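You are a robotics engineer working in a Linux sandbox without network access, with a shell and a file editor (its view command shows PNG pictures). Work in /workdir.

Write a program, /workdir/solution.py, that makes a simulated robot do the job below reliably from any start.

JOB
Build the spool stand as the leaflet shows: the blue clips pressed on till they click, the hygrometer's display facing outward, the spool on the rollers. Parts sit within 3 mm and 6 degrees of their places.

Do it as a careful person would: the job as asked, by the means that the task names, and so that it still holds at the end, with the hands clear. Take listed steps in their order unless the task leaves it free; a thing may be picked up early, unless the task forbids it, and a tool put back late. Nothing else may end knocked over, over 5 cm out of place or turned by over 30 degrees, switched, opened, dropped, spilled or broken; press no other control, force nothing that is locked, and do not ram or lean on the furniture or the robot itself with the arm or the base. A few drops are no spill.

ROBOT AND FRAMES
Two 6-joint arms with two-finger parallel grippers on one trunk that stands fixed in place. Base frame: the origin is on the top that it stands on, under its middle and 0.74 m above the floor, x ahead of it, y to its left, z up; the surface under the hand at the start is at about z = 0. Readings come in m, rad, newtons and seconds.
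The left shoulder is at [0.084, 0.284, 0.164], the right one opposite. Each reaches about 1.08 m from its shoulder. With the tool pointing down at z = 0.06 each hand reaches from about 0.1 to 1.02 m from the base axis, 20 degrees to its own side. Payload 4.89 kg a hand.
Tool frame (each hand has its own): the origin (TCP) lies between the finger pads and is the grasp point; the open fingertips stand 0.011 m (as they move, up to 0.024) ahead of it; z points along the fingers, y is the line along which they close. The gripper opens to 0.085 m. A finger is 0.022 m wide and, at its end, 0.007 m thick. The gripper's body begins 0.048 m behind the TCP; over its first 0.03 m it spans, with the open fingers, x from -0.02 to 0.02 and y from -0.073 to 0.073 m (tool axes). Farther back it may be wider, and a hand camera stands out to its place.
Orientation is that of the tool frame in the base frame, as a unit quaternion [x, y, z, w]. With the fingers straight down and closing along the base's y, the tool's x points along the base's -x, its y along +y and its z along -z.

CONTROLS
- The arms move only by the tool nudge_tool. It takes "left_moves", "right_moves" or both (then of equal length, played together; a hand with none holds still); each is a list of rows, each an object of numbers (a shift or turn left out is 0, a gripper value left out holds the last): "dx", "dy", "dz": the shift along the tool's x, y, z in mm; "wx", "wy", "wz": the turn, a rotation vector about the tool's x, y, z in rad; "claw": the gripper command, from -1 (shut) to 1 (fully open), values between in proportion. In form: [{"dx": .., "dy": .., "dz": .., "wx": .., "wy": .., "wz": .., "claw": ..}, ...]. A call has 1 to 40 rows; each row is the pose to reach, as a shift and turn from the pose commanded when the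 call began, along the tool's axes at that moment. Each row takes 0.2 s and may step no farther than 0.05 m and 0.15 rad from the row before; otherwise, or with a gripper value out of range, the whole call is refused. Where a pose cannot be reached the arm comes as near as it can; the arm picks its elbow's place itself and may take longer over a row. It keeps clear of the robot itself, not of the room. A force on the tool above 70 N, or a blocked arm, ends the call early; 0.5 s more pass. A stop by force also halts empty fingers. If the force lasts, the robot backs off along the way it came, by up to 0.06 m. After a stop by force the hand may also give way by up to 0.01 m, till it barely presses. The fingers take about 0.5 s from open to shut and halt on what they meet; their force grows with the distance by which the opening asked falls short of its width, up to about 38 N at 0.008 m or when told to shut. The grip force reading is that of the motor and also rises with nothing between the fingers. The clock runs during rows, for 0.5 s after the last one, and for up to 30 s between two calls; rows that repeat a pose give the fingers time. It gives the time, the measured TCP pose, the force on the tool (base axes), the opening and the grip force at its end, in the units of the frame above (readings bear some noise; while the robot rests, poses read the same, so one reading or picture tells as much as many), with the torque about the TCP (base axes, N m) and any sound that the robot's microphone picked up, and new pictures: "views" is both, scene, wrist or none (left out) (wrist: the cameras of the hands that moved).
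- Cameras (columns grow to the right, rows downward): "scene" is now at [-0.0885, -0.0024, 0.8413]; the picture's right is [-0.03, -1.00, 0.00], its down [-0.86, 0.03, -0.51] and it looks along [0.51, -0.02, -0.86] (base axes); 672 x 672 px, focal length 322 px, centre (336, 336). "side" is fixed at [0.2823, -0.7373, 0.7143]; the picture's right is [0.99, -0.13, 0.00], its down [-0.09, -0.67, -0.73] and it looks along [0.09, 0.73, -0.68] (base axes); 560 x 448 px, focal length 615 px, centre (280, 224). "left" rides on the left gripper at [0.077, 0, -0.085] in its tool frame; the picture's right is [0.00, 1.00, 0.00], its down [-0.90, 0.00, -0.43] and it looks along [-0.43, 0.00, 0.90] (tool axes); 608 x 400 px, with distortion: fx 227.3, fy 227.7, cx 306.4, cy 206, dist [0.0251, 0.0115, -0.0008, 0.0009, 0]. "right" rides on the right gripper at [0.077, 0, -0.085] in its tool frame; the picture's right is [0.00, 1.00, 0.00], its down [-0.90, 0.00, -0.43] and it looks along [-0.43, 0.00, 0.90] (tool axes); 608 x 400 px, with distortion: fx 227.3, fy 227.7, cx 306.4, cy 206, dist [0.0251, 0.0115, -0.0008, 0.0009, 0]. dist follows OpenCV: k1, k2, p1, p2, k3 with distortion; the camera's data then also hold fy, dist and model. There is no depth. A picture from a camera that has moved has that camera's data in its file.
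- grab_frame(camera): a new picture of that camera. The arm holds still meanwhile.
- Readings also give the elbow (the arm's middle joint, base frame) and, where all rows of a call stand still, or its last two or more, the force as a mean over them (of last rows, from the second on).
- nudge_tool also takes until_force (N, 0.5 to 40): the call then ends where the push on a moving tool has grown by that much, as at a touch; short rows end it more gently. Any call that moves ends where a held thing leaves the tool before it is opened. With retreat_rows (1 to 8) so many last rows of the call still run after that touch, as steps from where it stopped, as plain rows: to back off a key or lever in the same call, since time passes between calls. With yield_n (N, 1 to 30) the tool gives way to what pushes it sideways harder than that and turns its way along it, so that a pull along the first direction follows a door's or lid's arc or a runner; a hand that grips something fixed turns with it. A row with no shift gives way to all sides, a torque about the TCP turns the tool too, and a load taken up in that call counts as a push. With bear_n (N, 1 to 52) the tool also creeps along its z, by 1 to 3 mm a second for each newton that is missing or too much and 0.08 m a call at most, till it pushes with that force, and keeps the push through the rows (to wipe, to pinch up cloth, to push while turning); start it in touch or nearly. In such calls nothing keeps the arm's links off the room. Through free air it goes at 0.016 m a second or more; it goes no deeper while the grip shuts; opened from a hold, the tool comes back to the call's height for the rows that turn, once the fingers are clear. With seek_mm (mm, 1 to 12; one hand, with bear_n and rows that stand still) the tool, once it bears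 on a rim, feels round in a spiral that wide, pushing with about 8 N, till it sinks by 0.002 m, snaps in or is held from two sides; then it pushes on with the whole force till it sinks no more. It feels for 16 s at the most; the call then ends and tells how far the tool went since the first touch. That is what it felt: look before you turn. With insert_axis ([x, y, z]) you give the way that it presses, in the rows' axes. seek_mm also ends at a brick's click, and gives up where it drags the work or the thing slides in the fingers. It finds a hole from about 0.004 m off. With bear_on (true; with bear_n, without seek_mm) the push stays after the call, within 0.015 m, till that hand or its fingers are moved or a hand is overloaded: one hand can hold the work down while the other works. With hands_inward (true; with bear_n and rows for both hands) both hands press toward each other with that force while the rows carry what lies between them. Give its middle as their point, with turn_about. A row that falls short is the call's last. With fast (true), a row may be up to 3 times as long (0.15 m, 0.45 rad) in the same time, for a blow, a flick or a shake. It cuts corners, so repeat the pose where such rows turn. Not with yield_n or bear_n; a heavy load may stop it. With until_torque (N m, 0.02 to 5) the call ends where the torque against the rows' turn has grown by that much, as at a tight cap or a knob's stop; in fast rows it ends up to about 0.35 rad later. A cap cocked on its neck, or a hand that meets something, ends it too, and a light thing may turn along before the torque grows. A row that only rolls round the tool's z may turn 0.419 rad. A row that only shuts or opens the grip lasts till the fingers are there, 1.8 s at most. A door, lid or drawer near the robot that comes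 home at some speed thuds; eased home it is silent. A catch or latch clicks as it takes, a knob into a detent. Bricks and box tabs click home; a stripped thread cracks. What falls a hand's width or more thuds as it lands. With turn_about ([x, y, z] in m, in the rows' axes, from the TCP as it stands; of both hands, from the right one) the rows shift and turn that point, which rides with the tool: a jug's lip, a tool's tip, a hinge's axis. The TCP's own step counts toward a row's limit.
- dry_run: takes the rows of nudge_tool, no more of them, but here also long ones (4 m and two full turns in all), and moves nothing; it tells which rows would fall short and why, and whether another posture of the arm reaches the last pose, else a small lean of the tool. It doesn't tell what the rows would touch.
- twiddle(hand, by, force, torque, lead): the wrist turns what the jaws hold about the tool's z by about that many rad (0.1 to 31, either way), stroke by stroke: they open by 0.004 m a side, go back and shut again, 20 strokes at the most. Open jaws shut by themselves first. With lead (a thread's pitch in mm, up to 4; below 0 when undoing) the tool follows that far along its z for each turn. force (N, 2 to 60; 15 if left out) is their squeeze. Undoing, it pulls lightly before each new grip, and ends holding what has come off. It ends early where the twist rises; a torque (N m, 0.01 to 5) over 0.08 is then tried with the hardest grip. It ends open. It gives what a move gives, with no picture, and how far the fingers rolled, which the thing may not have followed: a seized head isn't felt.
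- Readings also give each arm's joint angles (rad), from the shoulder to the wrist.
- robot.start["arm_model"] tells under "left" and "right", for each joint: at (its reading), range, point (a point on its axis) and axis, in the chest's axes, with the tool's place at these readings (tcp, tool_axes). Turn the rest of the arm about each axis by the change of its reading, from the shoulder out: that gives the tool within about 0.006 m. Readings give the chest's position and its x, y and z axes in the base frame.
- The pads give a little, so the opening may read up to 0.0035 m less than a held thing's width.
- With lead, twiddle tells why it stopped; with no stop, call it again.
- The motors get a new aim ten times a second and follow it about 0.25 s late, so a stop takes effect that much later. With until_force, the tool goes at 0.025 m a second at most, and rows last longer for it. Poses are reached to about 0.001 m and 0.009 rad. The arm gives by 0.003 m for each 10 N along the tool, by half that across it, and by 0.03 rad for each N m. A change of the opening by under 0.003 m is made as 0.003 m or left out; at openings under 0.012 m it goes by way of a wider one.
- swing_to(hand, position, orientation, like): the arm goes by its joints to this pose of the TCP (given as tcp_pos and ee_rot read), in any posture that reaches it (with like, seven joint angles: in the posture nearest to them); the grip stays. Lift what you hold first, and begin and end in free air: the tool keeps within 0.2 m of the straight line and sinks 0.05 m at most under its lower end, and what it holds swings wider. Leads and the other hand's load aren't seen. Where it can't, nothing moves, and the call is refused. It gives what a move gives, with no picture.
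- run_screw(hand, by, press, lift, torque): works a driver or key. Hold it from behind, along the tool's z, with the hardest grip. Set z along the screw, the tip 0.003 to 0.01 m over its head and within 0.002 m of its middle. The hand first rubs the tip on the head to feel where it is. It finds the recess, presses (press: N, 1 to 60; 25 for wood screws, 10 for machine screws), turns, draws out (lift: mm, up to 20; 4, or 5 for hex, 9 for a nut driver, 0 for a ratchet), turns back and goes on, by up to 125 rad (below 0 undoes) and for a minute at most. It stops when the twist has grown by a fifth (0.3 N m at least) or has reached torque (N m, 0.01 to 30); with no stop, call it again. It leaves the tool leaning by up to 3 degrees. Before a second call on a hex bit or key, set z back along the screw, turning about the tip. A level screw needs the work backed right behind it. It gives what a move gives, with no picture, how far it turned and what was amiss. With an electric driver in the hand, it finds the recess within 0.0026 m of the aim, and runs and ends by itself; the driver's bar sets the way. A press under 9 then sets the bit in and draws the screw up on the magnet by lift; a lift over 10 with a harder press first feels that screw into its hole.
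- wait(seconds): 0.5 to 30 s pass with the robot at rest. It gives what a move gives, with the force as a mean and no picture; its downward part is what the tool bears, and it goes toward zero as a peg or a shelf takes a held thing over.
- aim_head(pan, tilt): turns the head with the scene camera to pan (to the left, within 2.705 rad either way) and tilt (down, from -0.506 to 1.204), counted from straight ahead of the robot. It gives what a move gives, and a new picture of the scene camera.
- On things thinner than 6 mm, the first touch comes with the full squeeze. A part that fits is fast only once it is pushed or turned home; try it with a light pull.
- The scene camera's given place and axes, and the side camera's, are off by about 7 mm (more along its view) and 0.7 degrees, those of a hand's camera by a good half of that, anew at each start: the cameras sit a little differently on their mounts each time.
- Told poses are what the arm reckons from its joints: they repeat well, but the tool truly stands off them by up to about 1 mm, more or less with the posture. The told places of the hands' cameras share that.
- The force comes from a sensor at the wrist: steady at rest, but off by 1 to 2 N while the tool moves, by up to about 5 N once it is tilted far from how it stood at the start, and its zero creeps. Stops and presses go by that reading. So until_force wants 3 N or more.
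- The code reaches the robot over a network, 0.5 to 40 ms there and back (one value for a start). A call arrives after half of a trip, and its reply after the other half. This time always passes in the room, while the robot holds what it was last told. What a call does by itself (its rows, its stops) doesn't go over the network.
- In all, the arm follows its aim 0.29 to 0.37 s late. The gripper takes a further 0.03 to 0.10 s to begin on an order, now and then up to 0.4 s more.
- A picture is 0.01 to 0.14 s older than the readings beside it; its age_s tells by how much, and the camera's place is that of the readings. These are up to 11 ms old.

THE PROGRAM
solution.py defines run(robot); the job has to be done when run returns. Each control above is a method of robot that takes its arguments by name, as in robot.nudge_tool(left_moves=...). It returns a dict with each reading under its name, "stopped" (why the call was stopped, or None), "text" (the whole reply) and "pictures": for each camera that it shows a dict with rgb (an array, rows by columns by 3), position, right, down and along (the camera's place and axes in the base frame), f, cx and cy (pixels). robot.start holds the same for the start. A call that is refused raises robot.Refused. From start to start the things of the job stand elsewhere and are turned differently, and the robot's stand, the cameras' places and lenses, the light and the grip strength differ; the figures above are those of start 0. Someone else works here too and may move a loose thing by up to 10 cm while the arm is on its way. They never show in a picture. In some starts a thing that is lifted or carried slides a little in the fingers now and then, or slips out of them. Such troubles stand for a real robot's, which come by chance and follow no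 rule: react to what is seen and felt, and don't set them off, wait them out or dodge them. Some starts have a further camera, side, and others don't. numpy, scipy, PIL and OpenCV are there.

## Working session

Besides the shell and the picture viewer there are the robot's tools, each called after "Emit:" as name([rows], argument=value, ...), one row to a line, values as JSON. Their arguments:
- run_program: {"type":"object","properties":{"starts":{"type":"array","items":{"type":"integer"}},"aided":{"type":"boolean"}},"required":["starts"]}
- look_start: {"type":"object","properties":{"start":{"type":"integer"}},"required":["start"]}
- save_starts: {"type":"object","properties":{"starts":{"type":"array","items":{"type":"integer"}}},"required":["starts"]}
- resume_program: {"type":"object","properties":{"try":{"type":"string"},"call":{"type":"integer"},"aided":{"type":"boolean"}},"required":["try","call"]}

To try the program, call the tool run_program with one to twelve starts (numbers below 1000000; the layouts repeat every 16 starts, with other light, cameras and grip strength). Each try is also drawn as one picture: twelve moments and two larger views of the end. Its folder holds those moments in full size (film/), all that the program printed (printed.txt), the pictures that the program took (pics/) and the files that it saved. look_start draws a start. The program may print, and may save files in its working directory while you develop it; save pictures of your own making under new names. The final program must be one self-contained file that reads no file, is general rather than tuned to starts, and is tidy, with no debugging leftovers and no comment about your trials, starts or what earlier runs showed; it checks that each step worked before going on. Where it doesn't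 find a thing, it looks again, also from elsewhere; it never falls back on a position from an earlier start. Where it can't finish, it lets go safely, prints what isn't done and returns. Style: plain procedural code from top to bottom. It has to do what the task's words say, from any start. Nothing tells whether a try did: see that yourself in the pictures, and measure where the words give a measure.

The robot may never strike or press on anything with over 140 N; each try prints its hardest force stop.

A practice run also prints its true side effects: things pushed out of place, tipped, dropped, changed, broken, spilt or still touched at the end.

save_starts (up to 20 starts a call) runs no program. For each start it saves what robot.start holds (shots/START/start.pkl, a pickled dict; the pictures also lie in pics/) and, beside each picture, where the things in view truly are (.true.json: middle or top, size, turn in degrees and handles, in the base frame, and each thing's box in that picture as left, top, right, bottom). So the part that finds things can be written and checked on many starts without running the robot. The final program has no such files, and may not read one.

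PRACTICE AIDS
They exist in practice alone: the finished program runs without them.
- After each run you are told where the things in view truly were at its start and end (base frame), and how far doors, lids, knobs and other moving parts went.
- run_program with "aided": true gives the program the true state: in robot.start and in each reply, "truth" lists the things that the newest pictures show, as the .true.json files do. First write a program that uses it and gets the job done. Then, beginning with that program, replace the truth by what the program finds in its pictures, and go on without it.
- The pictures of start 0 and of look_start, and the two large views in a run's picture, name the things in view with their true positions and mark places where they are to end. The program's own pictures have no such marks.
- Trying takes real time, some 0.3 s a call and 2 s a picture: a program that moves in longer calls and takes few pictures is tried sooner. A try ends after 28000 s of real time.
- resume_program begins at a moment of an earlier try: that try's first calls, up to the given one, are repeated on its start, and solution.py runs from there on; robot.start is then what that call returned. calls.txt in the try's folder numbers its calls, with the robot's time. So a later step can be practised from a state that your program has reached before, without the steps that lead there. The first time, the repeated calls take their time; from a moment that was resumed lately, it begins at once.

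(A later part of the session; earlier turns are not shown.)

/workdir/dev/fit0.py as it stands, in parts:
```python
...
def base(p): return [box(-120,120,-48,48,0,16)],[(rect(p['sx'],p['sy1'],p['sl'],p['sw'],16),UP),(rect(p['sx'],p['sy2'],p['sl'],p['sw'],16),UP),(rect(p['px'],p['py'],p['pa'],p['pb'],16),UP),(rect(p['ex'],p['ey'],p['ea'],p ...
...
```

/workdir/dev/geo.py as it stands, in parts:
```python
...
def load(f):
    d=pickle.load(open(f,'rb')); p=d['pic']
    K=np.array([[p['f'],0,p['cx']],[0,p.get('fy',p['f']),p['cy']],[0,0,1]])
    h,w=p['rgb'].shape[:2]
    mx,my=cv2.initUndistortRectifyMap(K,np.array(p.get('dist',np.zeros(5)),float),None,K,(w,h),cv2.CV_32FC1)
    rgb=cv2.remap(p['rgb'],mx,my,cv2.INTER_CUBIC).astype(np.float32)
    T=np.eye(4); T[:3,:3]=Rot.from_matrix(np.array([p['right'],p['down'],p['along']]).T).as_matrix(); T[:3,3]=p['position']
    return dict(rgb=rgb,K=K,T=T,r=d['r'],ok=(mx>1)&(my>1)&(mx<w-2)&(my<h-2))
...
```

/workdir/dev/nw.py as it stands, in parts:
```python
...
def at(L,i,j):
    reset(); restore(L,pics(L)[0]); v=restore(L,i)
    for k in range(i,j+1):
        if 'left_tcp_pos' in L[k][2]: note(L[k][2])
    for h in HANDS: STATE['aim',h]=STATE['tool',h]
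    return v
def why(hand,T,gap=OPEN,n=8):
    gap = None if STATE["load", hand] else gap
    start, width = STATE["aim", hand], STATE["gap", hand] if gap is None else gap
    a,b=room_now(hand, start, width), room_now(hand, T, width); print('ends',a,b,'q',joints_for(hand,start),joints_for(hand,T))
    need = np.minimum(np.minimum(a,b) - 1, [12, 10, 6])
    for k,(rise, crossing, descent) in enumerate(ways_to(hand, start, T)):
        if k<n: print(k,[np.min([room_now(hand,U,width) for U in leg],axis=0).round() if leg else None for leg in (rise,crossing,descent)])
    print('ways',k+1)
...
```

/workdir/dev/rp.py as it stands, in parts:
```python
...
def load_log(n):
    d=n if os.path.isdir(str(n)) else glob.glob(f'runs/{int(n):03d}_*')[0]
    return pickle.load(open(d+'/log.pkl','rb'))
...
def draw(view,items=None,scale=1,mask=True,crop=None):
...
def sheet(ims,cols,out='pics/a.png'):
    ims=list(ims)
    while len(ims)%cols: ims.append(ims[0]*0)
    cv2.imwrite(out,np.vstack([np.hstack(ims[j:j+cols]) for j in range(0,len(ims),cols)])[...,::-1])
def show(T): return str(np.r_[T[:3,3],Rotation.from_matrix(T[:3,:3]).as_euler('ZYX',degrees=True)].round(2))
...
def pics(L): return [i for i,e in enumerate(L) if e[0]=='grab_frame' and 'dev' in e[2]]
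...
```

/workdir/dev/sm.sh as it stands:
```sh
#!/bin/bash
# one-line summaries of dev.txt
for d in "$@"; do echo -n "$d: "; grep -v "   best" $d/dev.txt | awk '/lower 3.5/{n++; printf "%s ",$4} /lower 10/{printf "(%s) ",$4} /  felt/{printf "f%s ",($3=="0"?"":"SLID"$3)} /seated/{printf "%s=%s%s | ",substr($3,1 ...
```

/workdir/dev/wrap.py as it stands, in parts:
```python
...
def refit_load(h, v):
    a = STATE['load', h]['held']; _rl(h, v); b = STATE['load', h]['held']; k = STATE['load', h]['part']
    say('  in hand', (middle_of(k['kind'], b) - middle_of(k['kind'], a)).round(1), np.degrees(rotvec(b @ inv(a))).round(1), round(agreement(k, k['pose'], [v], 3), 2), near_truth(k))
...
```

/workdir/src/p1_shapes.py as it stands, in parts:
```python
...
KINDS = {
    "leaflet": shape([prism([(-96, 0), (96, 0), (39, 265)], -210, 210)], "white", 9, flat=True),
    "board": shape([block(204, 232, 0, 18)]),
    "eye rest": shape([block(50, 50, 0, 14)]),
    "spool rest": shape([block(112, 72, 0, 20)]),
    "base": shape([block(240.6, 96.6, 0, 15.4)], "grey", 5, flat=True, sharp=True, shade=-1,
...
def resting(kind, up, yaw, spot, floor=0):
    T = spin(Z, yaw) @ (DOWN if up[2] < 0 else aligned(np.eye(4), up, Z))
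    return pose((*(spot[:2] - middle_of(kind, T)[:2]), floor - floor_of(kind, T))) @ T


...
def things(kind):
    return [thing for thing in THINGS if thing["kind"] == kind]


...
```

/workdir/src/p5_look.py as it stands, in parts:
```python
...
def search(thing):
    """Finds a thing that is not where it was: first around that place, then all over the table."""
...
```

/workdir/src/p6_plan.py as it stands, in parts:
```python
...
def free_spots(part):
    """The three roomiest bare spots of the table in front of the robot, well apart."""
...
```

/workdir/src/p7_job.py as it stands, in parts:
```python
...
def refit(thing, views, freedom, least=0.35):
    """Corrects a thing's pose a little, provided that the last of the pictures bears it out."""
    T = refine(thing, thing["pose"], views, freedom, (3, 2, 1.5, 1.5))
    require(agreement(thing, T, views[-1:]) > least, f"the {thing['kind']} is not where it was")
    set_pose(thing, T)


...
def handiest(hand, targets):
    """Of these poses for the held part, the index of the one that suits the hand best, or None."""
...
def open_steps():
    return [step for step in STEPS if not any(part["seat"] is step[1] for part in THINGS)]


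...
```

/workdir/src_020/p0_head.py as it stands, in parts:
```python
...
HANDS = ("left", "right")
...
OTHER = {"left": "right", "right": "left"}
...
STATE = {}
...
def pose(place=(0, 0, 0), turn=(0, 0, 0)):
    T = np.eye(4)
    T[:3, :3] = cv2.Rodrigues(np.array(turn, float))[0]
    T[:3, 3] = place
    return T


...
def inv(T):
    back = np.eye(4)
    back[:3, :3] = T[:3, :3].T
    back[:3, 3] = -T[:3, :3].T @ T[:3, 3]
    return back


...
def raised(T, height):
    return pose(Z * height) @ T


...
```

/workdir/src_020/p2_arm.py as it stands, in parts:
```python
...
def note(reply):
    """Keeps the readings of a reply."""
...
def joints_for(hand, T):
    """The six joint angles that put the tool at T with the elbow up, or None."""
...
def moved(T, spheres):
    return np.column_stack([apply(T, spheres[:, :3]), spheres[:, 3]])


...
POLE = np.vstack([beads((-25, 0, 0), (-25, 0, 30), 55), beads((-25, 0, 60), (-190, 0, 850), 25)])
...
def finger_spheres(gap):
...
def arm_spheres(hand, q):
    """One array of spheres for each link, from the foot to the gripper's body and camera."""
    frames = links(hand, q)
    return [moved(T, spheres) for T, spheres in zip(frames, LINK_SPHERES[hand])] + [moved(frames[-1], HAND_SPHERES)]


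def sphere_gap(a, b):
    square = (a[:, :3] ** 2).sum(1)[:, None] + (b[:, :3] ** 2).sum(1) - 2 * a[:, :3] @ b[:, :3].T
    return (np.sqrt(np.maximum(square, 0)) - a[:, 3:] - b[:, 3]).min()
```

Emit:
run_program(starts=[12,13,14,15,22,24], aided=true)

```text
start 12: the program ran to its end; ended at 994 s after 545 calls; force stops 0; side effects: none; picture: runs/021_start12/film.png
truly, at the start (base frame, m): stand base middle [0.426, -0.017, 0.008], turned -81.0 degrees; orange side frame middle [0.438, 0.238, 0.033], turned -88.0 degrees; white roller middle [0.367, 0.275, 0.026], turned -88.0 degrees; orange side frame middle [0.484, 0.239, 0.033], turned -88.0 degrees; white roller middle [0.369, 0.195, 0.026], turned -88.0 degrees; green desiccant pod middle [0.417, -0.403, 0.022], turned 134.0 degrees; black hygrometer middle [0.236, -0.131, 0.019], turned -78.0 degrees; yellow filament eye middle [0.232, -0.313, 0.04], turned -129.0 degrees; small sample spool middle [0.453, -0.244, 0.084], turned -111.0 degrees; blue axle clip middle [0.306, 0.391, 0.006], turned -104.0 degrees; blue axle clip middle [0.318, 0.043, 0.006], turned -85.0 degrees; blue axle clip middle [0.196, 0.107, 0.006], turned 14.0 degrees; blue axle clip middle [0.237, -0.051, 0.006], turned -160.0 degrees; leaflet middle [0.641, 0.084, 0.133], turned -84.0 degrees; parts board middle [0.386, 0.236, 0.009], turned -88.0 degrees; spool rest middle [0.454, -0.242, 0.01], turned -111.0 degrees
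truly, at the end (base frame, m): stand base middle [0.426, -0.017, 0.008], turned -80.0 degrees; orange side frame middle [0.46, -0.011, 0.033], turned -80.0 degrees; white roller middle [0.42, 0.023, 0.048], turned -80.0 degrees; orange side frame middle [0.393, -0.022, 0.033], turned -80.0 degrees; white roller middle [0.433, -0.057, 0.048], turned -80.0 degrees; green desiccant pod middle [0.41, 0.078, 0.028], turned -80.0 degrees; black hygrometer middle [0.412, -0.111, 0.025], turned -80.0 degrees; yellow filament eye middle [0.466, -0.107, 0.04], turned -80.0 degrees; small sample spool middle [0.426, -0.017, 0.116], turned -80.0 degrees; blue axle clip middle [0.386, 0.017, 0.063], turned -80.0 degrees; blue axle clip middle [0.466, -0.05, 0.063], turned 100.0 degrees; blue axle clip middle [0.399, -0.062, 0.063], turned 100.0 degrees; blue axle clip middle [0.453, 0.029, 0.063], turned 100.0 degrees; new hot end middle [0.338, 1.02, 0.029], turned -90.0 degrees; spare part rest middle [0.34, 1.02, 0.011], turned -90.0 degrees
Trying again: the clip is not where it was
The spool stand is built.

start 13: the program ran to its end; ended at 754 s after 614 calls; force stops 0; side effects: none; picture: runs/021_start13/film.png
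truly, at the start (base frame, m): stand base middle [0.336, -0.035, 0.008], turned -9.0 degrees; orange side frame middle [0.417, 0.205, 0.033], turned -90.0 degrees; white roller middle [0.347, 0.244, 0.026], turned -90.0 degrees; orange side frame middle [0.463, 0.205, 0.033], turned -90.0 degrees; white roller middle [0.347, 0.164, 0.026], turned -90.0 degrees; green desiccant pod middle [0.27, -0.21, 0.022], turned 50.0 degrees; black hygrometer middle [0.131, -0.174, 0.019], turned 66.0 degrees; yellow filament eye middle [0.29, -0.432, 0.04], turned -64.0 degrees; small sample spool middle [0.457, -0.287, 0.084], turned -107.0 degrees; blue axle clip middle [0.326, 0.386, 0.006], turned -161.0 degrees; blue axle clip middle [0.16, 0.04, 0.006], turned -174.0 degrees; blue axle clip middle [0.259, 0.382, 0.006], turned 158.0 degrees; blue axle clip middle [0.338, -0.215, 0.006], turned -97.0 degrees; leaflet middle [0.642, -0.165, 0.133], turned -85.0 degrees; spool rest middle [0.458, -0.285, 0.01], turned -107.0 degrees; parts board middle [0.365, 0.205, 0.009], turned -90.0 degrees
truly, at the end (base frame, m): stand base middle [0.337, -0.035, 0.008], turned -9.0 degrees; orange side frame middle [0.342, -0.001, 0.033], turned 171.0 degrees; white roller middle [0.297, -0.027, 0.048], turned 171.0 degrees; orange side frame middle [0.331, -0.068, 0.033], turned 171.0 degrees; white roller middle [0.376, -0.041, 0.048], turned 171.0 degrees; green desiccant pod middle [0.27, -0.21, 0.022], turned 50.0 degrees; black hygrometer middle [0.131, -0.174, 0.019], turned 66.0 degrees; yellow filament eye middle [0.29, -0.432, 0.04], turned -64.0 degrees; small sample spool middle [0.457, -0.287, 0.084], turned -107.0 degrees; blue axle clip middle [0.326, 0.386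, 0.006], turned -161.0 degrees; blue axle clip middle [0.303, 0.005, 0.063], turned 171.0 degrees; blue axle clip middle [0.259, 0.382, 0.006], turned 158.0 degrees; blue axle clip middle [0.382, -0.007, 0.063], turned -9.0 degrees
Trying again: there is no way to the clip
Trying again: there is no way to the clip
Trying again: there is no way to the clip
Trying again: there is no way to the clip
Trying again: there is no way to the clip
Trying again: there is no way to the clip
Trying again: there is no way to the clip
Trying again: there is no way to the clip
Trying again: there is no way to the clip
Trying again: there is no way to the clip
Trying again: there is no way to the clip
Trying again: there is no way to the clip
Trying again: there is no way to the clip
Trying again: there is no way to the clip
Trying again: there is no way to the clip
Trying again: there is no way to the clip
Trying again: there is no way to the clip
Trying again: there is no way to the clip
Trying again: there is no way to the clip
Trying again: there is no way to the clip
Trying again: there is no way to the clip
Trying again: there is no way to the clip
Trying again: there is no way to the clip
Trying again: there is no way to the clip
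Trying again: there is no way to the clip
Trying again: there is no way to the clip
Not done: clip, clip, pod, hygrometer, eye, spool

start 14: the program ran to its end; ended at 911 s after 516 calls; force stops 0; side effects: none; picture: runs/021_start14/film.png
truly, at the start (base frame, m): stand base middle [0.373, -0.072, 0.008], turned -106.0 degrees; orange side frame middle [0.358, 0.222, 0.033], turned -94.0 degrees; white roller middle [0.29, 0.266, 0.026], turned -94.0 degrees; orange side frame middle [0.404, 0.219, 0.033], turned -94.0 degrees; white roller middle [0.285, 0.186, 0.026], turned -94.0 degrees; green desiccant pod middle [0.238, -0.159, 0.022], turned 101.0 degrees; black hygrometer middle [0.34, -0.49, 0.019], turned 158.0 degrees; yellow filament eye middle [0.207, -0.349, 0.04], turned -102.0 degrees; small sample spool middle [0.454, -0.32, 0.084], turned -69.0 degrees; blue axle clip middle [0.152, -0.069, 0.006], turned 30.0 degrees; blue axle clip middle [0.327, 0.384, 0.006], turned -129.0 degrees; blue axle clip middle [0.211, 0.038, 0.006], turned 11.0 degrees; blue axle clip middle [0.16, -0.136, 0.006], turned -21.0 degrees; leaflet middle [0.64, -0.013, 0.133], turned -97.0 degrees; spool rest middle [0.453, -0.318, 0.01], turned -69.0 degrees; parts board middle [0.306, 0.225, 0.009], turned -94.0 degrees
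truly, at the end (base frame, m): stand base middle [0.373, -0.072, 0.008], turned -106.0 degrees; orange side frame middle [0.34, -0.063, 0.033], turned -106.0 degrees; white roller middle [0.385, -0.034, 0.048], turned -106.0 degrees; orange side frame middle [0.406, -0.082, 0.033], turned -106.0 degrees; white roller middle [0.362, -0.112, 0.048], turned -106.0 degrees; green desiccant pod middle [0.4, 0.02, 0.028], turned 73.0 degrees; black hygrometer middle [0.319, -0.151, 0.025], turned -106.0 degrees; yellow filament eye middle [0.369, -0.171, 0.04], turned -106.0 degrees; small sample spool middle [0.373, -0.073, 0.116], turned -106.0 degrees; blue axle clip middle [0.417, -0.044, 0.063], turned 74.0 degrees; blue axle clip middle [0.329, -0.101, 0.063], turned 73.0 degrees; blue axle clip middle [0.395, -0.121, 0.063], turned 74.0 degrees; blue axle clip middle [0.352, -0.025, 0.063], turned 74.0 degrees
Trying again: the clip is not where it was
The spool stand is built.

start 15: the program ran to its end; ended at 843 s after 453 calls; force stops 0; side effects: none; picture: runs/021_start15/film.png
truly, at the start (base frame, m): stand base middle [0.401, -0.032, 0.008], turned -126.0 degrees; orange side frame middle [0.426, 0.313, 0.033], turned -82.0 degrees; white roller middle [0.351, 0.341, 0.026], turned -82.0 degrees; orange side frame middle [0.472, 0.32, 0.033], turned -82.0 degrees; white roller middle [0.363, 0.262, 0.026], turned -82.0 degrees; green desiccant pod middle [0.189, -0.123, 0.022], turned -120.0 degrees; black hygrometer middle [0.222, -0.066, 0.019], turned -14.0 degrees; yellow filament eye middle [0.235, -0.362, 0.04], turned -94.0 degrees; small sample spool middle [0.404, -0.278, 0.084], turned -91.0 degrees; blue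 axle clip middle [0.395, 0.125, 0.006], turned -60.0 degrees; blue axle clip middle [0.195, 0.434, 0.006], turned -102.0 degrees; blue axle clip middle [0.225, 0.126, 0.006], turned 71.0 degrees; blue axle clip middle [0.258, 0.044, 0.006], turned -18.0 degrees; leaflet middle [0.641, 0.01, 0.133], turned -87.0 degrees; parts board middle [0.375, 0.305, 0.009], turned -82.0 degrees; spool rest middle [0.404, -0.276, 0.01], turned -91.0 degrees
truly, at the end (base frame, m): stand base middle [0.4, -0.031, 0.008], turned -126.0 degrees; orange side frame middle [0.428, -0.051, 0.033], turned -126.0 degrees; white roller middle [0.351, 0.341, 0.026], turned -82.0 degrees; orange side frame middle [0.399, 0.005, 0.043], turned -88.0 degrees; white roller middle [0.363, 0.262, 0.026], turned -82.0 degrees; green desiccant pod middle [0.189, -0.123, 0.022], turned -120.0 degrees; black hygrometer middle [0.222, -0.066, 0.019], turned -14.0 degrees; yellow filament eye middle [0.235, -0.362, 0.04], turned -94.0 degrees; small sample spool middle [0.404, -0.278, 0.084], turned -91.0 degrees; blue axle clip middle [0.395, 0.125, 0.006], turned -60.0 degrees; blue axle clip middle [0.225, 0.126, 0.006], turned 71.0 degrees; blue axle clip middle [0.258, 0.044, 0.006], turned -18.0 degrees
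Trying again: the frame does not go into its place
Trying again: there is no way to put the frame down
Trying again: there is no way to put the frame down
Trying again: there is no way to put the frame down
Trying again: there is no way to put the frame down
Trying again: there is no way to put the frame down
Trying again: there is no way to put the frame down
Trying again: there is no way to put the frame down
Trying again: there is no way to put the frame down
Trying again: there is no way to put the frame down
Trying again: there is no way to put the frame down
Trying again: there is no way to put the frame down
Trying again: there is no way to put the frame down
Trying again: there is no way to put the frame down
Trying again: there is no way to put the frame down
Trying again: there is no way to put the frame down
Trying again: there is no way to put the frame down
Trying again: there is no way to put the frame down
Trying again: there is no way to put the frame down
Trying again: there is no way to put the frame down
Trying again: there is no way to put the frame down
Trying again: there is no way to put the frame down
Trying again: there is no way to put the frame down
Trying again: there is no way to put the frame down
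Trying again: there is no way to put the frame down
Trying again: there is no way to put the frame down
Trying again: there is no way to put the frame down
Trying again: there is no way to put the frame down
Trying again: there is no way to put the frame down
Trying again: there is no way to put the frame down
Trying again: there is no way to put the frame down
Not done: frame, roller, roller, clip, clip, clip, clip, pod, hygrometer, eye, spool

start 22: the program ran to its end; ended at 967 s after 524 calls; force stops 0; side effects: none; picture: runs/021_start22/film.png
truly, at the start (base frame, m): stand base middle [0.389, -0.082, 0.008], turned -179.0 degrees; orange side frame middle [0.407, 0.12, 0.033], turned -90.0 degrees; white roller middle [0.337, 0.159, 0.026], turned -90.0 degrees; orange side frame middle [0.453, 0.12, 0.033], turned -90.0 degrees; white roller middle [0.337, 0.079, 0.026], turned -90.0 degrees; green desiccant pod middle [0.167, -0.306, 0.022], turned 91.0 degrees; black hygrometer middle [0.389, -0.205, 0.019], turned -172.0 degrees; yellow filament eye middle [0.277, -0.498, 0.04], turned -91.0 degrees; small sample spool middle [0.337, -0.354, 0.084], turned -80.0 degrees; blue axle clip middle [0.5, 0.031, 0.006], turned -129.0 degrees; blue axle clip middle [0.13, 0.187, 0.006], turned 43.0 degrees; blue axle clip middle [0.13, 0.283, 0.006], turned -25.0 degrees; blue axle clip middle [0.629, 0.118, 0.006], turned -171.0 degrees; leaflet middle [0.644, -0.131, 0.133], turned -85.0 degrees; parts board middle [0.355, 0.12, 0.009], turned -90.0 degrees; spool rest middle [0.337, -0.352, 0.01], turned -80.0 degrees
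truly, at the end (base frame, m): stand base middle [0.389, -0.082, 0.008], turned -179.0 degrees; orange side frame middle [0.39, -0.116, 0.033], turned -179.0 degrees; white roller middle [0.43, -0.081, 0.048], turned -179.0 degrees; orange side frame middle [0.389, -0.048, 0.033], turned -179.0 degrees; white roller middle [0.349, -0.082, 0.048], turned -179.0 degrees; green desiccant pod middle [0.485, -0.08, 0.028], turned 1.0 degrees; black hygrometer middle [0.298, -0.054, 0.025], turned -179.0 degrees; yellow filament eye middle [0.294, -0.109, 0.04], turned 1.0 degrees; small sample spool middle [0.389, -0.082, 0.116], turned 1.0 degrees; blue axle clip middle [0.35, -0.117, 0.063], turned -179.0 degrees; blue axle clip middle [0.349, -0.049, 0.063], turned -1.0 degrees; blue axle clip middle [0.429, -0.047, 0.063], turned 1.0 degrees; blue axle clip middle [0.43, -0.115, 0.063], turned -179.0 degrees; new hot end middle [0.338, 0.92, 0.029], turned -90.0 degrees; spare part rest middle [0.34, 0.92, 0.011], turned -90.0 degrees; guide rest middle [0.277, -0.498, 0.007], turned -91.0 degrees
Trying again: the part met nothing in its place
The spool stand is built.

start 24: the program ran to its end; ended at 860 s after 475 calls; force stops 0; side effects: none; picture: runs/021_start24/film.png
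truly, at the start (base frame, m): stand base middle [0.361, -0.083, 0.008], turned -147.0 degrees; orange side frame middle [0.388, 0.213, 0.033], turned -91.0 degrees; white roller middle [0.318, 0.253, 0.026], turned -91.0 degrees; orange side frame middle [0.434, 0.212, 0.033], turned -91.0 degrees; white roller middle [0.317, 0.173, 0.026], turned -91.0 degrees; green desiccant pod middle [0.262, -0.309, 0.022], turned -153.0 degrees; black hygrometer middle [0.424, -0.437, 0.019], turned 9.0 degrees; yellow filament eye middle [0.234, -0.46, 0.04], turned -69.0 degrees; small sample spool middle [0.446, -0.315, 0.084], turned -79.0 degrees; blue axle clip middle [0.513, 0.146, 0.006], turned 16.0 degrees; blue axle clip middle [0.139, 0.142, 0.006], turned 117.0 degrees; blue axle clip middle [0.282, 0.368, 0.006], turned -111.0 degrees; blue axle clip middle [0.148, -0.03, 0.006], turned -38.0 degrees; spool rest middle [0.445, -0.313, 0.01], turned -79.0 degrees; leaflet middle [0.639, -0.099, 0.133], turned -91.0 degrees; parts board middle [0.336, 0.214, 0.009], turned -91.0 degrees
truly, at the end (base frame, m): stand base middle [0.361, -0.083, 0.008], turned -147.0 degrees; orange side frame middle [0.379, -0.112, 0.033], turned -148.0 degrees; white roller middle [0.395, -0.061, 0.048], turned -148.0 degrees; orange side frame middle [0.342, -0.054, 0.033], turned -148.0 degrees; white roller middle [0.326, -0.104, 0.048], turned -148.0 degrees; green desiccant pod middle [0.441, -0.031, 0.028], turned -147.0 degrees; black hygrometer middle [0.268, -0.107, 0.025], turned -148.0 degrees; yellow filament eye middle [0.293, -0.155, 0.04], turned 32.0 degrees; small sample spool middle [0.361, -0.083, 0.116], turned 32.0 degrees; blue axle clip middle [0.413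, -0.09, 0.063], turned 33.0 degrees; blue axle clip middle [0.309, -0.075, 0.063], turned 32.0 degrees; blue axle clip middle [0.376, -0.033, 0.063], turned 33.0 degrees; blue axle clip middle [0.345, -0.133, 0.063], turned -148.0 degrees; guide rest middle [0.234, -0.46, 0.007], turned -69.0 degrees
The spool stand is built.
```

```bash
cd /workdir && dev/sm.sh runs/021_start{12,14,22,24}; grep -v "   best" runs/021_start13/dev.txt | sed -n '/pressed/,$p' | tail -n +12 | head -30; echo; grep -v "   best" runs/021_start15/dev.txt | awk '!/lower 3.5/ || n++<8' | head -50
```

```text
runs/021_start12: 9.5 10.6 f 9.3 9.7 0.5 fram=0.89 | 8.7 10.5 f 8.9 9.4 9.3 0.5 fram=0.9 | -0.4 roll=0.81 | -0.4 roll=0.84 | 
   T@198 clip is not where it; 6.3 7.0 f 6.3 6.3 5.5 5.5 5.3 5.8 5.8 6.2 5.7 6.2 5.6 6.0 1.7 clip=0.86 | p0.7 | 1.5 clip=0.86 | p0.5 | 5.6 6.7 f 5.3 1.4 clip=0.76 | p0.6 | D -0.1 1.3 clip=0.91 | p0.6 | 9.0 9.4 f 8.8 8.8 8.6 9.5 -0.4 pod=0.88 | -0.4 hygr=0.83 | 0.1 eye=0.77 | 0.2 spoo=0.88 | 
runs/021_start14: 8.6 10.1 f 8.9 0.2 fram=0.95 | 9.4 10.0 f -0.0 fram=0.95 | -0.4 roll=0.81 | -0.2 roll=0.83 | D -0.2 5.8 7.2 f 1.7 clip=0.85 | p0.5 | 
   T@249 clip is not where it; 5.6 7.1 f 1.6 clip=0.79 | p0.5 | D -0.1 0.7 clip=0.94 | p0.5 | 1.4 clip=0.74 | p0.5 | -0.4 pod=0.88 | -0.1 hygr=0.79 | 9.3 10.1 f 9.8 9.1 9.5 9.4 9.3 9.7 10.0 9.2 0.2 eye=0.79 | 0.6 spoo=0.9 | 
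runs/021_start22: -0.1 fram=0.94 | -0.2 fram=0.95 | 0.2 roll=0.84 | 4.1 (None) 
   T@204 part met nothing in its; -1.1 0.3 roll=0.77 | 0.0 clip=0.85 | p-0.6 | 1.4 clip=0.9 | p-0.6 | 2.0 clip=0.67 | p-0.8 | 4.5 5.4 f 3.9 5.5 f 4.1 5.6 f 3.9 5.5 f 0.1 clip=0.86 | p-0.6 | -0.1 pod=0.85 | -0.3 hygr=0.84 | 8.9 9.7 f 8.9 8.6 9.3 9.8 9.1 9.7 10.0 9.8 9.4 9.2 9.9 9.0 8.7 -0.3 eye=0.81 | -0.1 spoo=0.9 | 
runs/021_start24: -0.0 fram=0.93 | 9.4 10.2 f 9.9 9.3 0.2 fram=0.91 | -0.6 roll=0.81 | -0.7 roll=0.84 | GONE-clip 0.9 clip=0.91 | p0.9 | D -0.1 0.6 clip=0.9 | p0.9 | 1.6 clip=0.75 | p0.7 | D -0.5 2.3 clip=0.86 | p0.9 | -0.2 pod=0.76 | 0.0 hygr=0.82 | 0.6 eye=0.91 | 0.0 spoo=0.93 | 
244   REPLY snap None
245   pressed
254 inspect clip [ 327.8  383.9    5.8 -161.8    0.    90. ] err [ 0.9  0.4 -0.2] y-161.0 t90
254 plan clip ('left', 0, 82, 22, 38)
262 TROUBLE there is no way to the clip 0.81
268 inspect clip [ 327.9  384.1    5.8 -161.5    0.    90. ] err [ 1.1  0.6 -0.2] y-161.0 t90
268 plan clip ('left', 0, 85, 22, 38)
276 TROUBLE there is no way to the clip 0.81
282 inspect clip [ 327.6  383.9    5.8 -162.5    0.    90. ] err [ 0.9  0.4 -0.2] y-161.0 t90
282 plan clip ('left', 0, 90, 22, 38)
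290 TROUBLE there is no way to the clip 0.8
296 inspect clip [ 327.7  384.     5.8 -162.2    0.    90. ] err [ 0.9  0.4 -0.2] y-161.0 t90
296 plan clip ('left', 0, 93, 22, 38)
304 TROUBLE there is no way to the clip 0.8
310 inspect clip [ 327.7  384.     5.8 -161.7    0.    90. ] err [ 0.8  0.4 -0.2] y-161.0 t90
310 plan clip ('left', 0, 102, 22, 38)
318 TROUBLE there is no way to the clip 0.82
324 inspect clip [ 327.7  383.9    5.8 -161.7    0.    90. ] err [ 0.9  0.4 -0.2] y-161.0 t90
324 plan clip ('left', 0, 105, 22, 38)
332 TROUBLE there is no way to the clip 0.81
338 inspect clip [ 327.8  384.     5.8 -161.2    0.    90. ] err [ 1.   0.5 -0.2] y-161.0 t90
338 plan clip ('left', 0, 113, 22, 38)
346 TROUBLE there is no way to the clip 0.81
352 inspect clip [ 327.8  384.1    5.8 -161.3    0.    90. ] err [ 0.9  0.5 -0.2] y-161.0 t90
352 plan clip ('left', 0, 116, 22, 38)
360 TROUBLE there is no way to the clip 0.81
366 inspect clip [ 327.8  383.9    5.8 -161.2    0.    90. ] err [ 1.   0.3 -0.2] y-161.0 t90
366 plan clip ('left', 0, 123, 22, 38)
374 TROUBLE there is no way to the clip 0.82
380 inspect clip [ 327.8  383.9    5.8 -161.6    0.    90. ] err [ 0.9  0.4 -0.2] y-161.0 t90

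60 calib right True [-2.8  -1.83 -0.27] [ 0.18  0.01 -0.21] [ 0.05  0.08 -0.07] [ 401.   -31.4    0.  -126.1   -0.     0. ]
85 calib left True [ 1.34  3.38 -5.37] [-0.03 -0.25 -0.06] [0.36 0.76 0.83] [ 401.   -31.5    0.  -126.1   -0.     0. ]
91 inspect frame [426.4 313.3   5.9  98.4  -0.   -0. ] err [ 0.4  0.3 -0.1] y-82.0 t0
91 plan frame ('left', 0, 1, 8, 0)
95   refit frame [426.4 313.2   5.9  98.4  -0.    0. ] 0.89 err [ 0.4  0.2 -0.1] y-82.0 t0
97   refit frame [426.4 313.4   5.9  98.3  -0.    0. ] 0.96 err [ 0.4  0.4 -0.1] y-82.0 t0
99   picked gap 8.1
102   in hand [-0.3  0.1 -0.1] [-0.   0.1  0. ] 0.71 err [ 0.8  0.4 10.7] y-126.0 t1
102   refit base [ 401.   -31.7    0.  -126.1   -0.     0. ] 0.91 err [-0.   0.3 -0.3] y-126.0 t0
104   lower 3.5 19.3 [0.4 0.2]
106   lower 3.5 21.7 [-0.3 -0.1]
106   felt 12.3
109   in hand [-0.8 -0.2 -0.5] [-0.   0.4 -0. ] 0.94 err [ 0.6  0.9 -1. ] y-126.0 t1
109   refit base [ 401.   -31.6    0.  -126.1   -0.     0. ] 0.91 err [-0.   0.4 -0.3] y-126.0 t0
111   lower 3.5 8.4 [-0.3  0.2]
113   lower 3.5 9.4 [-0.2  0.3]
113   felt 0
115   lower 3.5 8.0 [0.1 0.7]
117   lower 3.5 8.1 [0.3 0.2]
119   lower 3.5 8.6 [-0.4  0.1]
121   lower 3.5 8.4 [-0.4 -0.1]
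133   felt 0
148   seated frame True 0.86 err [0.4 0.4 0. ] y-126.0 t0
154 inspect frame [471.9 319.9   5.9 -81.7  -0.   -0. ] err [-0.1 -0.1 -0.1] y-82.0 t0
154 plan frame ('left', 0, 1, 8, 0)
157   refit frame [471.8 319.9   6.1 -81.6  -0.   -0. ] 0.92 err [-0.2 -0.1  0.1] y-82.0 t0
159   refit frame [471.8 319.8   5.8 -81.7  -0.   -0. ] 0.93 err [-0.2 -0.2 -0.2] y-82.0 t0
161   picked gap 8.1
164   in hand [-0.1 -0.1  0. ] [ 0.  -0.  -0.1] 0.93 err [ 0.1  0.3 -0.5] y-126.0 t0
164   refit base [ 401.4  -30.4    0.  -126.1   -0.     0. ] 0.74 err [ 1.4  1.6 -0.3] y-126.0 t0
168   felt 0
266 TROUBLE the frame does not go into its place 0.74
273 inspect base [ 400.5  -31.2    0.  -126.4   -0.     0. ] err [ 0.5 -0.2 -0.3] y-126.0 t0
273 TROUBLE there is no way to put the frame down 0.84
279 inspect base [ 400.6  -31.2    0.  -126.3   -0.     0. ] err [ 0.6 -0.2 -0.3] y-126.0 t0
279 TROUBLE there is no way to put the frame down 0.85
285 inspect base [ 400.5  -31.1   -0.  -126.2   -0.    -0. ] err [ 0.5 -0.1 -0.3] y-126.0 t0
285 TROUBLE there is no way to put the frame down 0.81
291 inspect base [ 400.5  -31.    -0.  -126.3    0.     0. ] err [ 0.5 -0.  -0.3] y-126.0 t0
291 TROUBLE there is no way to put the frame down 0.85
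297 inspect base [ 400.3  -31.1   -0.  -126.3   -0.     0. ] err [ 0.3 -0.1 -0.3] y-126.0 t0
297 TROUBLE there is no way to put the frame down 0.84
303 inspect base [ 400.6  -31.1   -0.  -126.3   -0.     0. ] err [ 0.6 -0.1 -0.3] y-126.0 t0
303 TROUBLE there is no way to put the frame down 0.85
309 inspect base [ 400.3  -31.2   -0.  -126.3   -0.     0. ] err [ 0.3 -0.2 -0.3] y-126.0 t0
309 TROUBLE there is no way to put the frame down 0.84
315 inspect base [ 400.5  -31.1   -0.  -126.3    0.     0. ] err [ 0.5 -0.1 -0.3] y-126.0 t0
315 TROUBLE there is no way to put the frame down 0.85
321 inspect base [ 400.3  -31.1   -0.  -126.2   -0.    -0. ] err [ 0.3 -0.1 -0.3] y-126.0 t0
321 TROUBLE there is no way to put the frame down 0.84
```

```bash
cd /workdir && cat > /tmp/q.py <<'E'
exec(open('/workdir/dev/nw.py').read().split("if __name__")[0])
L=load_log('runs/021_start13')
for i in (255,256,262): print(L[i][0],L[i][2]['text'][:600])
L=load_log('runs/021_start15')
for a,b,tr in ((109,147,None),(164,266,None)):
    v=at(L,a,a); h=v['hand']; refit_load(h,v); base=things('base')[0]; refit(base,[v],(1,1,.01,.01,.01,.5)); load=STATE['load',h]; seat=open_steps()[0][1]
    out=[]
    for i in range(a+1,b+1):
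        if L[i][1].get('until_force')==3.5:
            note(L[i][2]); P=inv(base['pose']@seat)@load['part']['pose']; out.append(f"({P[0,3]:.1f},{P[1,3]:.1f},{(np.degrees(np.arctan2(P[1,0],P[0,0]))+90)%180-90:.1f}|{P[2,3]:.1f})")
    print(' '.join(out))
ims=[]
for i in (102,109,164):
    v=at(L,i,i); base=things('base')[0]; print(i,[(t['name'],t['centre'],t['yaw']) for t in v['truth'] if 'base' in t['name'] or 'frame' in t['name']])
    refit(base,[v],(1,1,.01,.01,.01,.5)); print(show(base['pose']))
    if i>102: ims.append(np.ascontiguousarray(draw(v,[(base,base['pose'])],2,False)))
sheet(ims,1)
E
python3 /tmp/q.py
```

```text
dry_run left hand would fall short: row 11, 12 (row 11: the arm would meet the robot's body; short by 0.008 m and 0.14 rad; no clear posture reaches the last pose from here; it does with the tool turned by [-0.227, 0.087, -0.122] rad about the base axes)
dry_run left hand would fall short: row 36 (row 36: the arm would meet the robot's body; short by 0.006 m and 0.14 rad; no clear posture reaches the last pose from here; it does with the tool turned by [-0.227, 0.087, -0.122] rad about the base axes)
dry_run left hand would fall short: row 32 (row 32: the arm would meet the robot's body; short by 0.015 m and 0.052 rad; no clear posture reaches the last pose from here; it does with the tool turned by [-0.227, 0.087, -0.122] rad about the base axes)
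(-0.1,-0.0,-0.2|8.4) (-0.2,-4.2,-0.2|9.4) (-0.5,0.0,-0.2|8.0) (-0.0,0.3,-0.2|8.1) (0.7,-0.2,-0.2|8.6) (0.5,-0.1,-0.2|8.4) (-0.3,-0.1,-0.2|7.9) (0.7,0.1,-0.2|8.5) (0.5,0.1,-0.2|8.3) (0.8,-0.1,-0.2|8.3) (-0.9,-0.5,-0.2|7.1) (-0.6,-3.9,-0.2|9.4) (-0.5,-0.3,-0.2|7.5) (-0.4,-0.7,-0.2|7.6) (-0.5,-0.3,0.1|8.6) (-0.3,-0.0,-0.2|8.7) (0.0,-0.1,0.1|8.8) (-0.7,0.0,0.1|-0.3)
(1.0,0.1,-0.0|9.1) (-0.5,3.6,-0.1|9.8) (-0.4,0.4,-0.0|9.7) (-0.5,0.2,-0.0|9.8) (0.6,-0.2,-0.0|9.3) (0.9,0.1,-0.1|9.3) (-0.6,-0.1,-0.1|9.9) (0.6,0.6,-0.1|9.6) (0.1,0.2,-0.1|9.6) (-0.3,0.2,-0.1|9.6) (-0.2,0.0,-0.1|9.5) (-0.2,0.0,-0.1|9.5) (1.1,-0.5,-0.1|8.6) (-0.4,-0.5,-0.1|9.4) (-0.5,-0.5,-0.1|9.4) (-0.1,-0.3,-0.1|9.3) (0.9,-0.2,-0.1|9.0) (0.7,-0.7,-0.1|9.3) (-1.3,0.2,0.0|9.4) (0.3,0.3,0.0|9.1) (0.6,-0.8,0.0|9.1) (0.5,0.1,0.0|9.2) (-0.9,-0.3,0.0|9.5) (0.3,0.3,-0.1|9.3) (-0.3,1.1,0.0|9.8) (-1.2,0.2,0.0|9.8) (0.5,-1.2,-0.1|9.3) (-0.4,-0.4,0.0|9.6) (-0.9,0.1,0.0|9.5) (-0.6,-0.7,0.0|9.0) (-0.2,0.8,0.0|10.1) (1.5,-0.0,-0.4|9.3) (1.0,-0.3,0.0|8.4) (0.8,-0.9,0.0|9.2) (-0.8,0.7,0.0|10.0) (0.9,1.2,0.0|9.9) (-1.0,-0.4,0.0|9.7) (0.8,-0.5,-0.5|9.1) (1.1,-0.4,-0.4|8.7) (0.7,-0.8,0.0|9.1) (1.0,-0.1,0.0|8.4) (0.7,-0.7,0.0|9.0) (1.3,0.2,0.0|9.1) (-1.9,-0.4,-0.4|9.3) (-0.1,0.9,-0.5|9.6) (0.4,-0.5,-0.1|8.9) (-0.7,-0.7,0.4|9.1) (-1.5,0.7,0.4|10.1) (-0.6,-1.0,-0.1|9.4) (0.7,1.0,-0.1|9.9) (1.7,0.4,-0.3|9.5)
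102 [('stand base', [0.401, -0.032, 0.008], -126.0), ('orange side frame', [0.427, -0.052, 0.057], -126.0), ('orange side frame', [0.472, 0.32, 0.033], -82.0)]
[ 400.98  -31.71    0.   -126.12   -0.      0.  ]
109 [('stand base', [0.401, -0.032, 0.008], -126.0), ('orange side frame', [0.428, -0.052, 0.069], -126.0), ('orange side frame', [0.472, 0.32, 0.033], -82.0)]
[ 400.97  -31.56    0.   -126.08   -0.      0.  ]
164 [('stand base', [0.4, -0.032, 0.008], -126.0), ('orange side frame', [0.428, -0.052, 0.033], -126.0), ('orange side frame', [0.373, -0.012, 0.068], -126.0)]
[ 401.42  -30.38    0.   -126.06   -0.      0.  ]
```

View /workdir/pics/a.png

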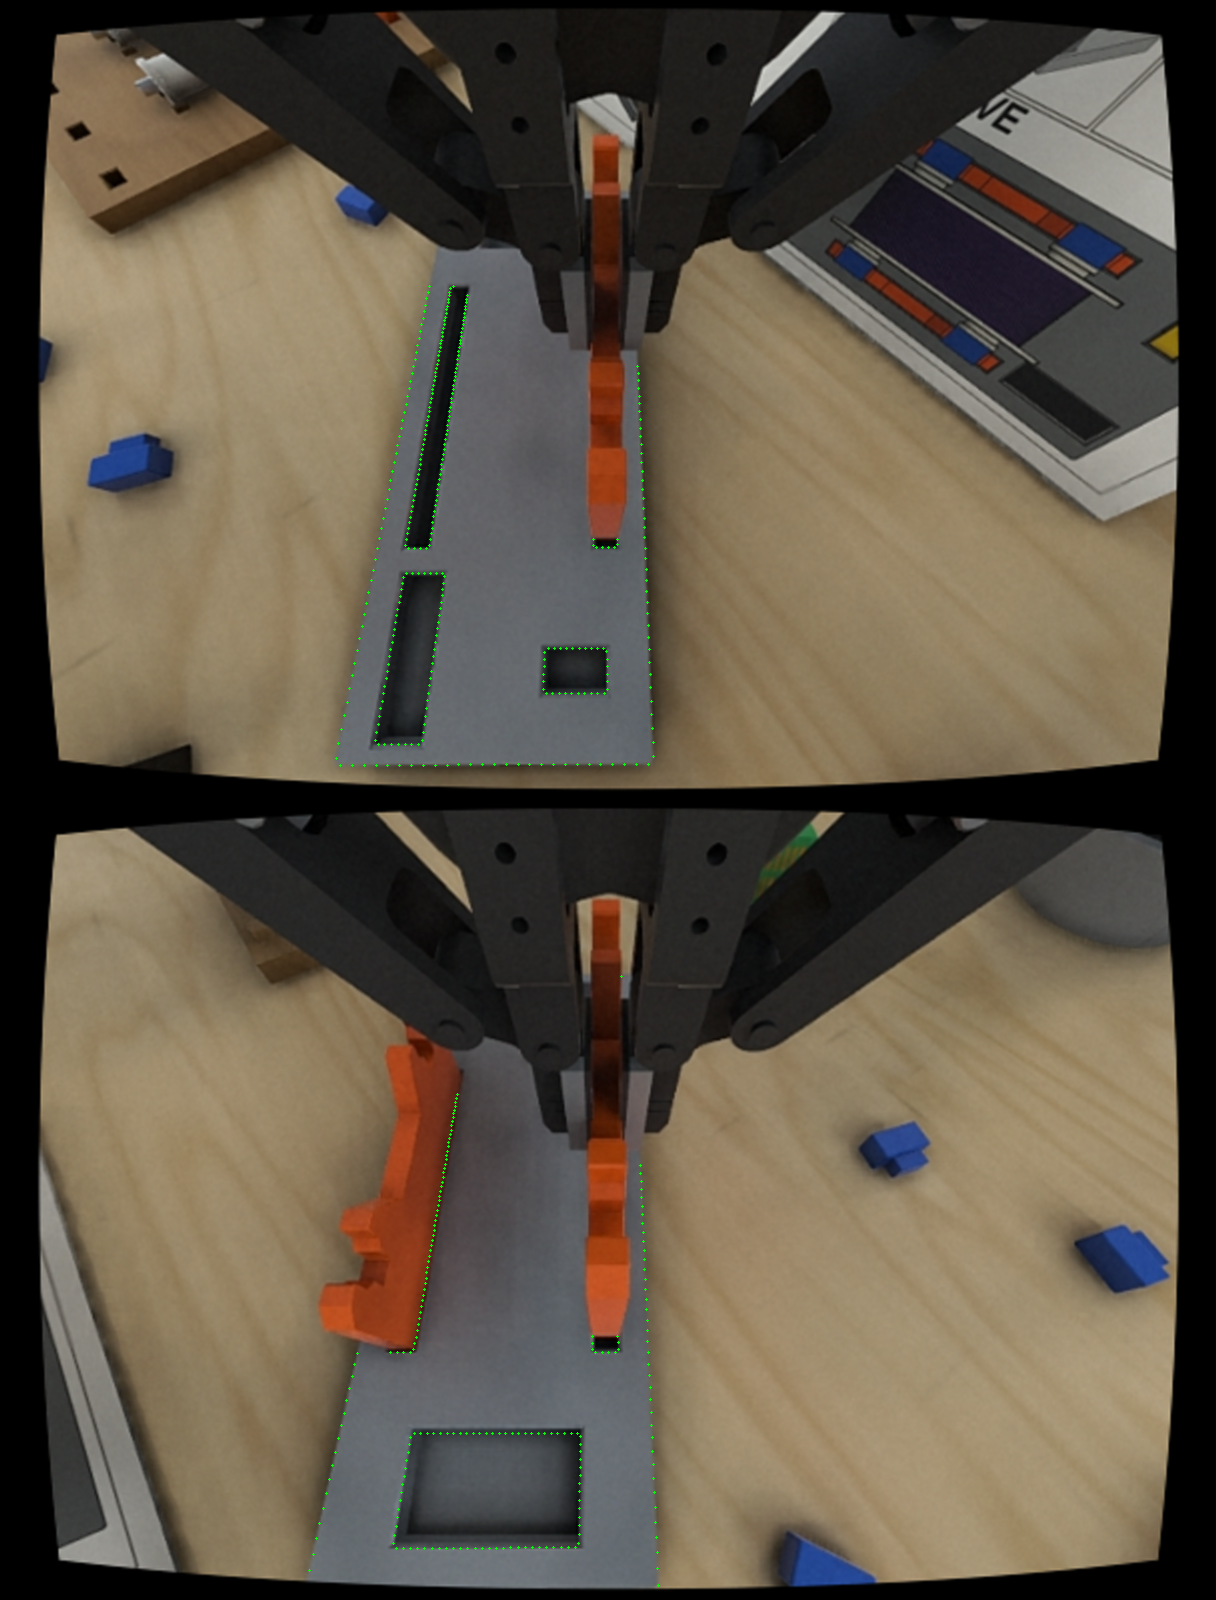

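```bash
cd /workdir && cat > dev/rf.py <<'E'
exec(open('/workdir/dev/nw.py').read().split("if __name__")[0])
import re
names=('shoulder','upper','fore','wrist','flange','body')
def gaps(h,T,gap):
    q=joints_for(h,T)
    if q is None: return None
    own=dict(zip(names,arm_spheres(h,q))); own['fing']=moved(T,finger_spheres(gap)); oth=dict(zip(['o'+n for n in names],arm_spheres(OTHER[h],STATE['joints',OTHER[h]]))); oth['pole']=POLE
    G={(a,b):sphere_gap(own[a],own[b]) for a in('wrist','flange','body','fing') for b in('shoulder','upper')}
    G.update({(a,'fore'):sphere_gap(own[a],own['fore']) for a in('body','fing')})
    G.update({(a,b):sphere_gap(own[a],oth[b]) for a in('upper','fore','wrist','flange','body','fing') for b in oth})
    k=sorted(G,key=G.get)[:2]; return ' '.join(f"{a}-{b} {G[a,b]:.0f}" for a,b in k)
for d in sys.argv[1:]:
    L=load_log(d); P=pics(L); seen=set()
    for i,(n,kw,r) in enumerate(L):
        if n=='dry_run' and 'fall short' in r['text']:
            at(L,[p for p in P if p<i][-1],i); h=[x for x in HANDS if x+'_moves' in kw][0]; row=int(re.search(r'\(row (\d+)',r['text']).group(1)); out=[]
            for k in (row-2,row-1):
                m=kw[h+'_moves'][max(k,0)]; T=STATE['tool',h]@pose([m['dx'],m['dy'],m['dz']],[m['wx'],m['wy'],m['wz']]); out.append(gaps(h,T,STATE['gap',h]))
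            key=tuple((T[:3,3]/25).round())
            if key not in seen: seen.add(key); print(d[-7:],i,h[0],re.search(r'\(row \d+: (.*?)[;)]',r['text']).group(1)[-22:],re.search(r'short by [^;)]*',r['text']).group(0)[9:],'|',out[0],'|',out[1],show(T))
E
python3 dev/rf.py runs/021_* runs/020_* runs/019_* 2>&1 | cut -c1-230 | head -60
```

```text
start13 255 l  meet the robot's body 0.008 m and 0.14 rad | fing-shoulder 16 fing-upper 29 | fing-shoulder 11 fing-upper 24 [313.99 401.27  83.32 -66.66 -34.61 173.12]
start13 256 l  meet the robot's body 0.006 m and 0.14 rad | fing-shoulder 27 fing-upper 38 | fing-shoulder 7 fing-upper 22 [320.11 405.75  87.9  -71.8  -38.09 179.96]
_start6 396 l uld meet the other arm 0.062 m and 0.087 rad | flange-oupper 46 body-oupper 47 | flange-oupper 26 body-oupper 27 [ 164.45 -301.56   98.51   90.61   19.84  179.98]
_start6 397 l uld meet the other arm 0.006 m and 0.017 rad | fing-oshoulder 59 fing-oupper 62 | body-oupper 39 flange-oupper 42 [ 227.13 -276.42  118.12   99.9    18.56 -178.79]
_start6 400 l uld meet the other arm 0.017 m and 0.087 rad | fing-oupper 39 body-oupper 39 | flange-oupper 30 body-oupper 31 [ 195.15 -279.6   128.58  104.34   17.45 -176.72]
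_start6 401 l uld meet the other arm 0.022 m and 0.105 rad | fing-oupper 32 fing-oshoulder 47 | fing-oupper 25 fing-oshoulder 33 [ 241.15 -268.27  144.32  118.91   16.05 -173.76]
_start6 412 l uld meet the other arm 0.024 m and 0.175 rad | fing-oupper 28 fing-oshoulder 47 | fing-oupper 18 fing-oshoulder 32 [ 240.07 -257.99  152.94  132.9    12.8  -171.06]
_start8 204 l  meet the robot's body 0.004 m and 0.0 rad | fing-shoulder 61 body-fore 63 | body-shoulder 39 fing-shoulder 44 [ 131.94  239.58   63.64    0.15   14.7  -179.75]
_start8 269 l  meet the robot's body 0.001 m and 0.14 rad | fing-shoulder 28 fing-upper 39 | fing-shoulder 23 fing-upper 33 [ 140.19  241.38  157.19   28.61   19.57 -166.01]
_start9 914 r  meet the robot's body 0.003 m and 0.07 rad | fing-shoulder 24 fing-upper 33 | fing-shoulder 15 fing-upper 23 [ 232.33 -379.73  127.24   34.74    9.92  179.95]
_start9 916 r  meet the robot's body 0.008 m and 0.0 rad | fing-shoulder 22 fing-upper 30 | fing-shoulder 17 fing-upper 25 [ 232.3  -379.73  143.98   34.74    9.92  179.95]
_start1 340 r  meet the robot's body 0.001 m and 0.07 rad | fing-shoulder 20 fing-upper 31 | fing-shoulder 21 fing-upper 30 [ 200.22 -491.26   99.97   -6.43   20.91 -178.12]
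_start1 341 r  meet the robot's body 0.002 m and 0.157 rad | fing-shoulder 18 fing-upper 28 | fing-shoulder 18 fing-upper 27 [ 200.14 -491.03  120.14   -6.43   20.91 -178.12]
_start2 633 r  meet the robot's body 0.003 m and 0.122 rad | fing-shoulder 21 fing-upper 29 | fing-shoulder 20 fing-upper 28 [ 251.17 -385.82  138.09   39.18    4.65  177.71]
_start4 278 r uld meet the other arm 0.027 m and 0.244 rad | flange-obody 41 body-fore 61 | flange-obody 30 body-fore 61 [ 473.46  253.56  206.37 -105.16    0.1   179.79]
_start4 279 r uld meet the other arm 0.042 m and 0.052 rad | flange-obody 47 body-fore 61 | flange-obody 24 wrist-obody 53 [489.73 285.48 199.46 -51.21   0.22 179.96]
```

```bash
cd /workdir && cat > /tmp/q.py <<'E'
exec(open('/workdir/dev/nw.py').read().split("if __name__")[0])
L=load_log('runs/021_start15'); v=at(L,273,273); h='left'; load=STATE['load',h]; part=load['part']
print(free_spots(part))
rests = [resting(part["kind"], up, yaw, spot) for spot in free_spots(part) for up in KINDS[part["kind"]]["ups"] for yaw in range(0, 360, 45)]
c=handiest(h,rests); print(c,show(rests[c])); T=raised(rests[c]@inv(load['held']),30); print(show(T),show(STATE['tool',h])); why(h,T)
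E
python3 /tmp/q.py
```

```text
[array([ 260, -240,   10])]
6 [ 260. -240.    0.  -90.    0.    0.]
[ 260.12 -239.72   74.52   89.92    0.21  180.  ] [365.26  -9.24 109.53 149.96  14.27 179.98]
ends [26.57 51.32 43.47] [40.   29.   12.99] q [0.72 0.16 2.15 2.55 1.62 0.19] [ 1.08  0.59  1.51  2.11  1.57 -0.49]
0 [None, array([ 9., 29., 13.]), None]
1 [array([33., 62., 43.]), array([25., 65.,  5.]), array([40., 29.,  9.])]
2 [array([38., 68., 43.]), array([ 26., 100.,  -3.]), array([40., 29.,  1.])]
3 [array([40., 74., 43.]), array([ 40., 100., -10.]), array([40., 29., -6.])]
4 [array([40., 75., 43.]), array([ 40., 100., -24.]), array([ 40.,  29., -13.])]
5 [array([40., 75., 43.]), array([ 40., 100., -40.]), array([ 40.,  29., -40.])]
6 [None, array([23., 29., 13.]), None]
7 [array([38., 68., 43.]), array([ 39., 100.,  -3.]), array([40., 29.,  1.])]
ways 81
```

```bash
cd /workdir && ls dev; grep -ln "resume\|log.pkl" dev/*.py | head; sed -n 160,168p runs/021_start15/calls.txt | cut -c1-150
```

```text
C0.npy
C0left.npy
acc.py
cal0.py
cal1.py
col.py
dims.py
e1.py
e10.py
e2.py
e3.py
e4.py
e5.py
e6.py
e7.py
e8.py
e9.py
ed.py
fit0.py
fit1.py
fit2.py
fz.py
geo.py
hy.py
ih.py
ih2.py
ih3.py
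ih4.py
k0.py
lib0.py
lib1.py
mont.py
nw.py
o1.py
o2.py
pk.py
pl.py
pp.py
r1.py
rf.py
rp.py
rw.py
shp.py
sl.py
sm.sh
sv.py
t1.py
t2.py
t3.py
vh.py
vw.py
wrap.py
dev/cal1.py
dev/e5.py
dev/e6.py
dev/rp.py
dev/wrap.py
160 279.7 s nudge_tool
161 282.1 s nudge_tool
162 282.2 s dry_run
163 286.9 s nudge_tool
164 286.9 s grab_frame
165 288.8 s nudge_tool
166 293.9 s nudge_tool
167 296.0 s nudge_tool
168 301.2 s nudge_tool
```

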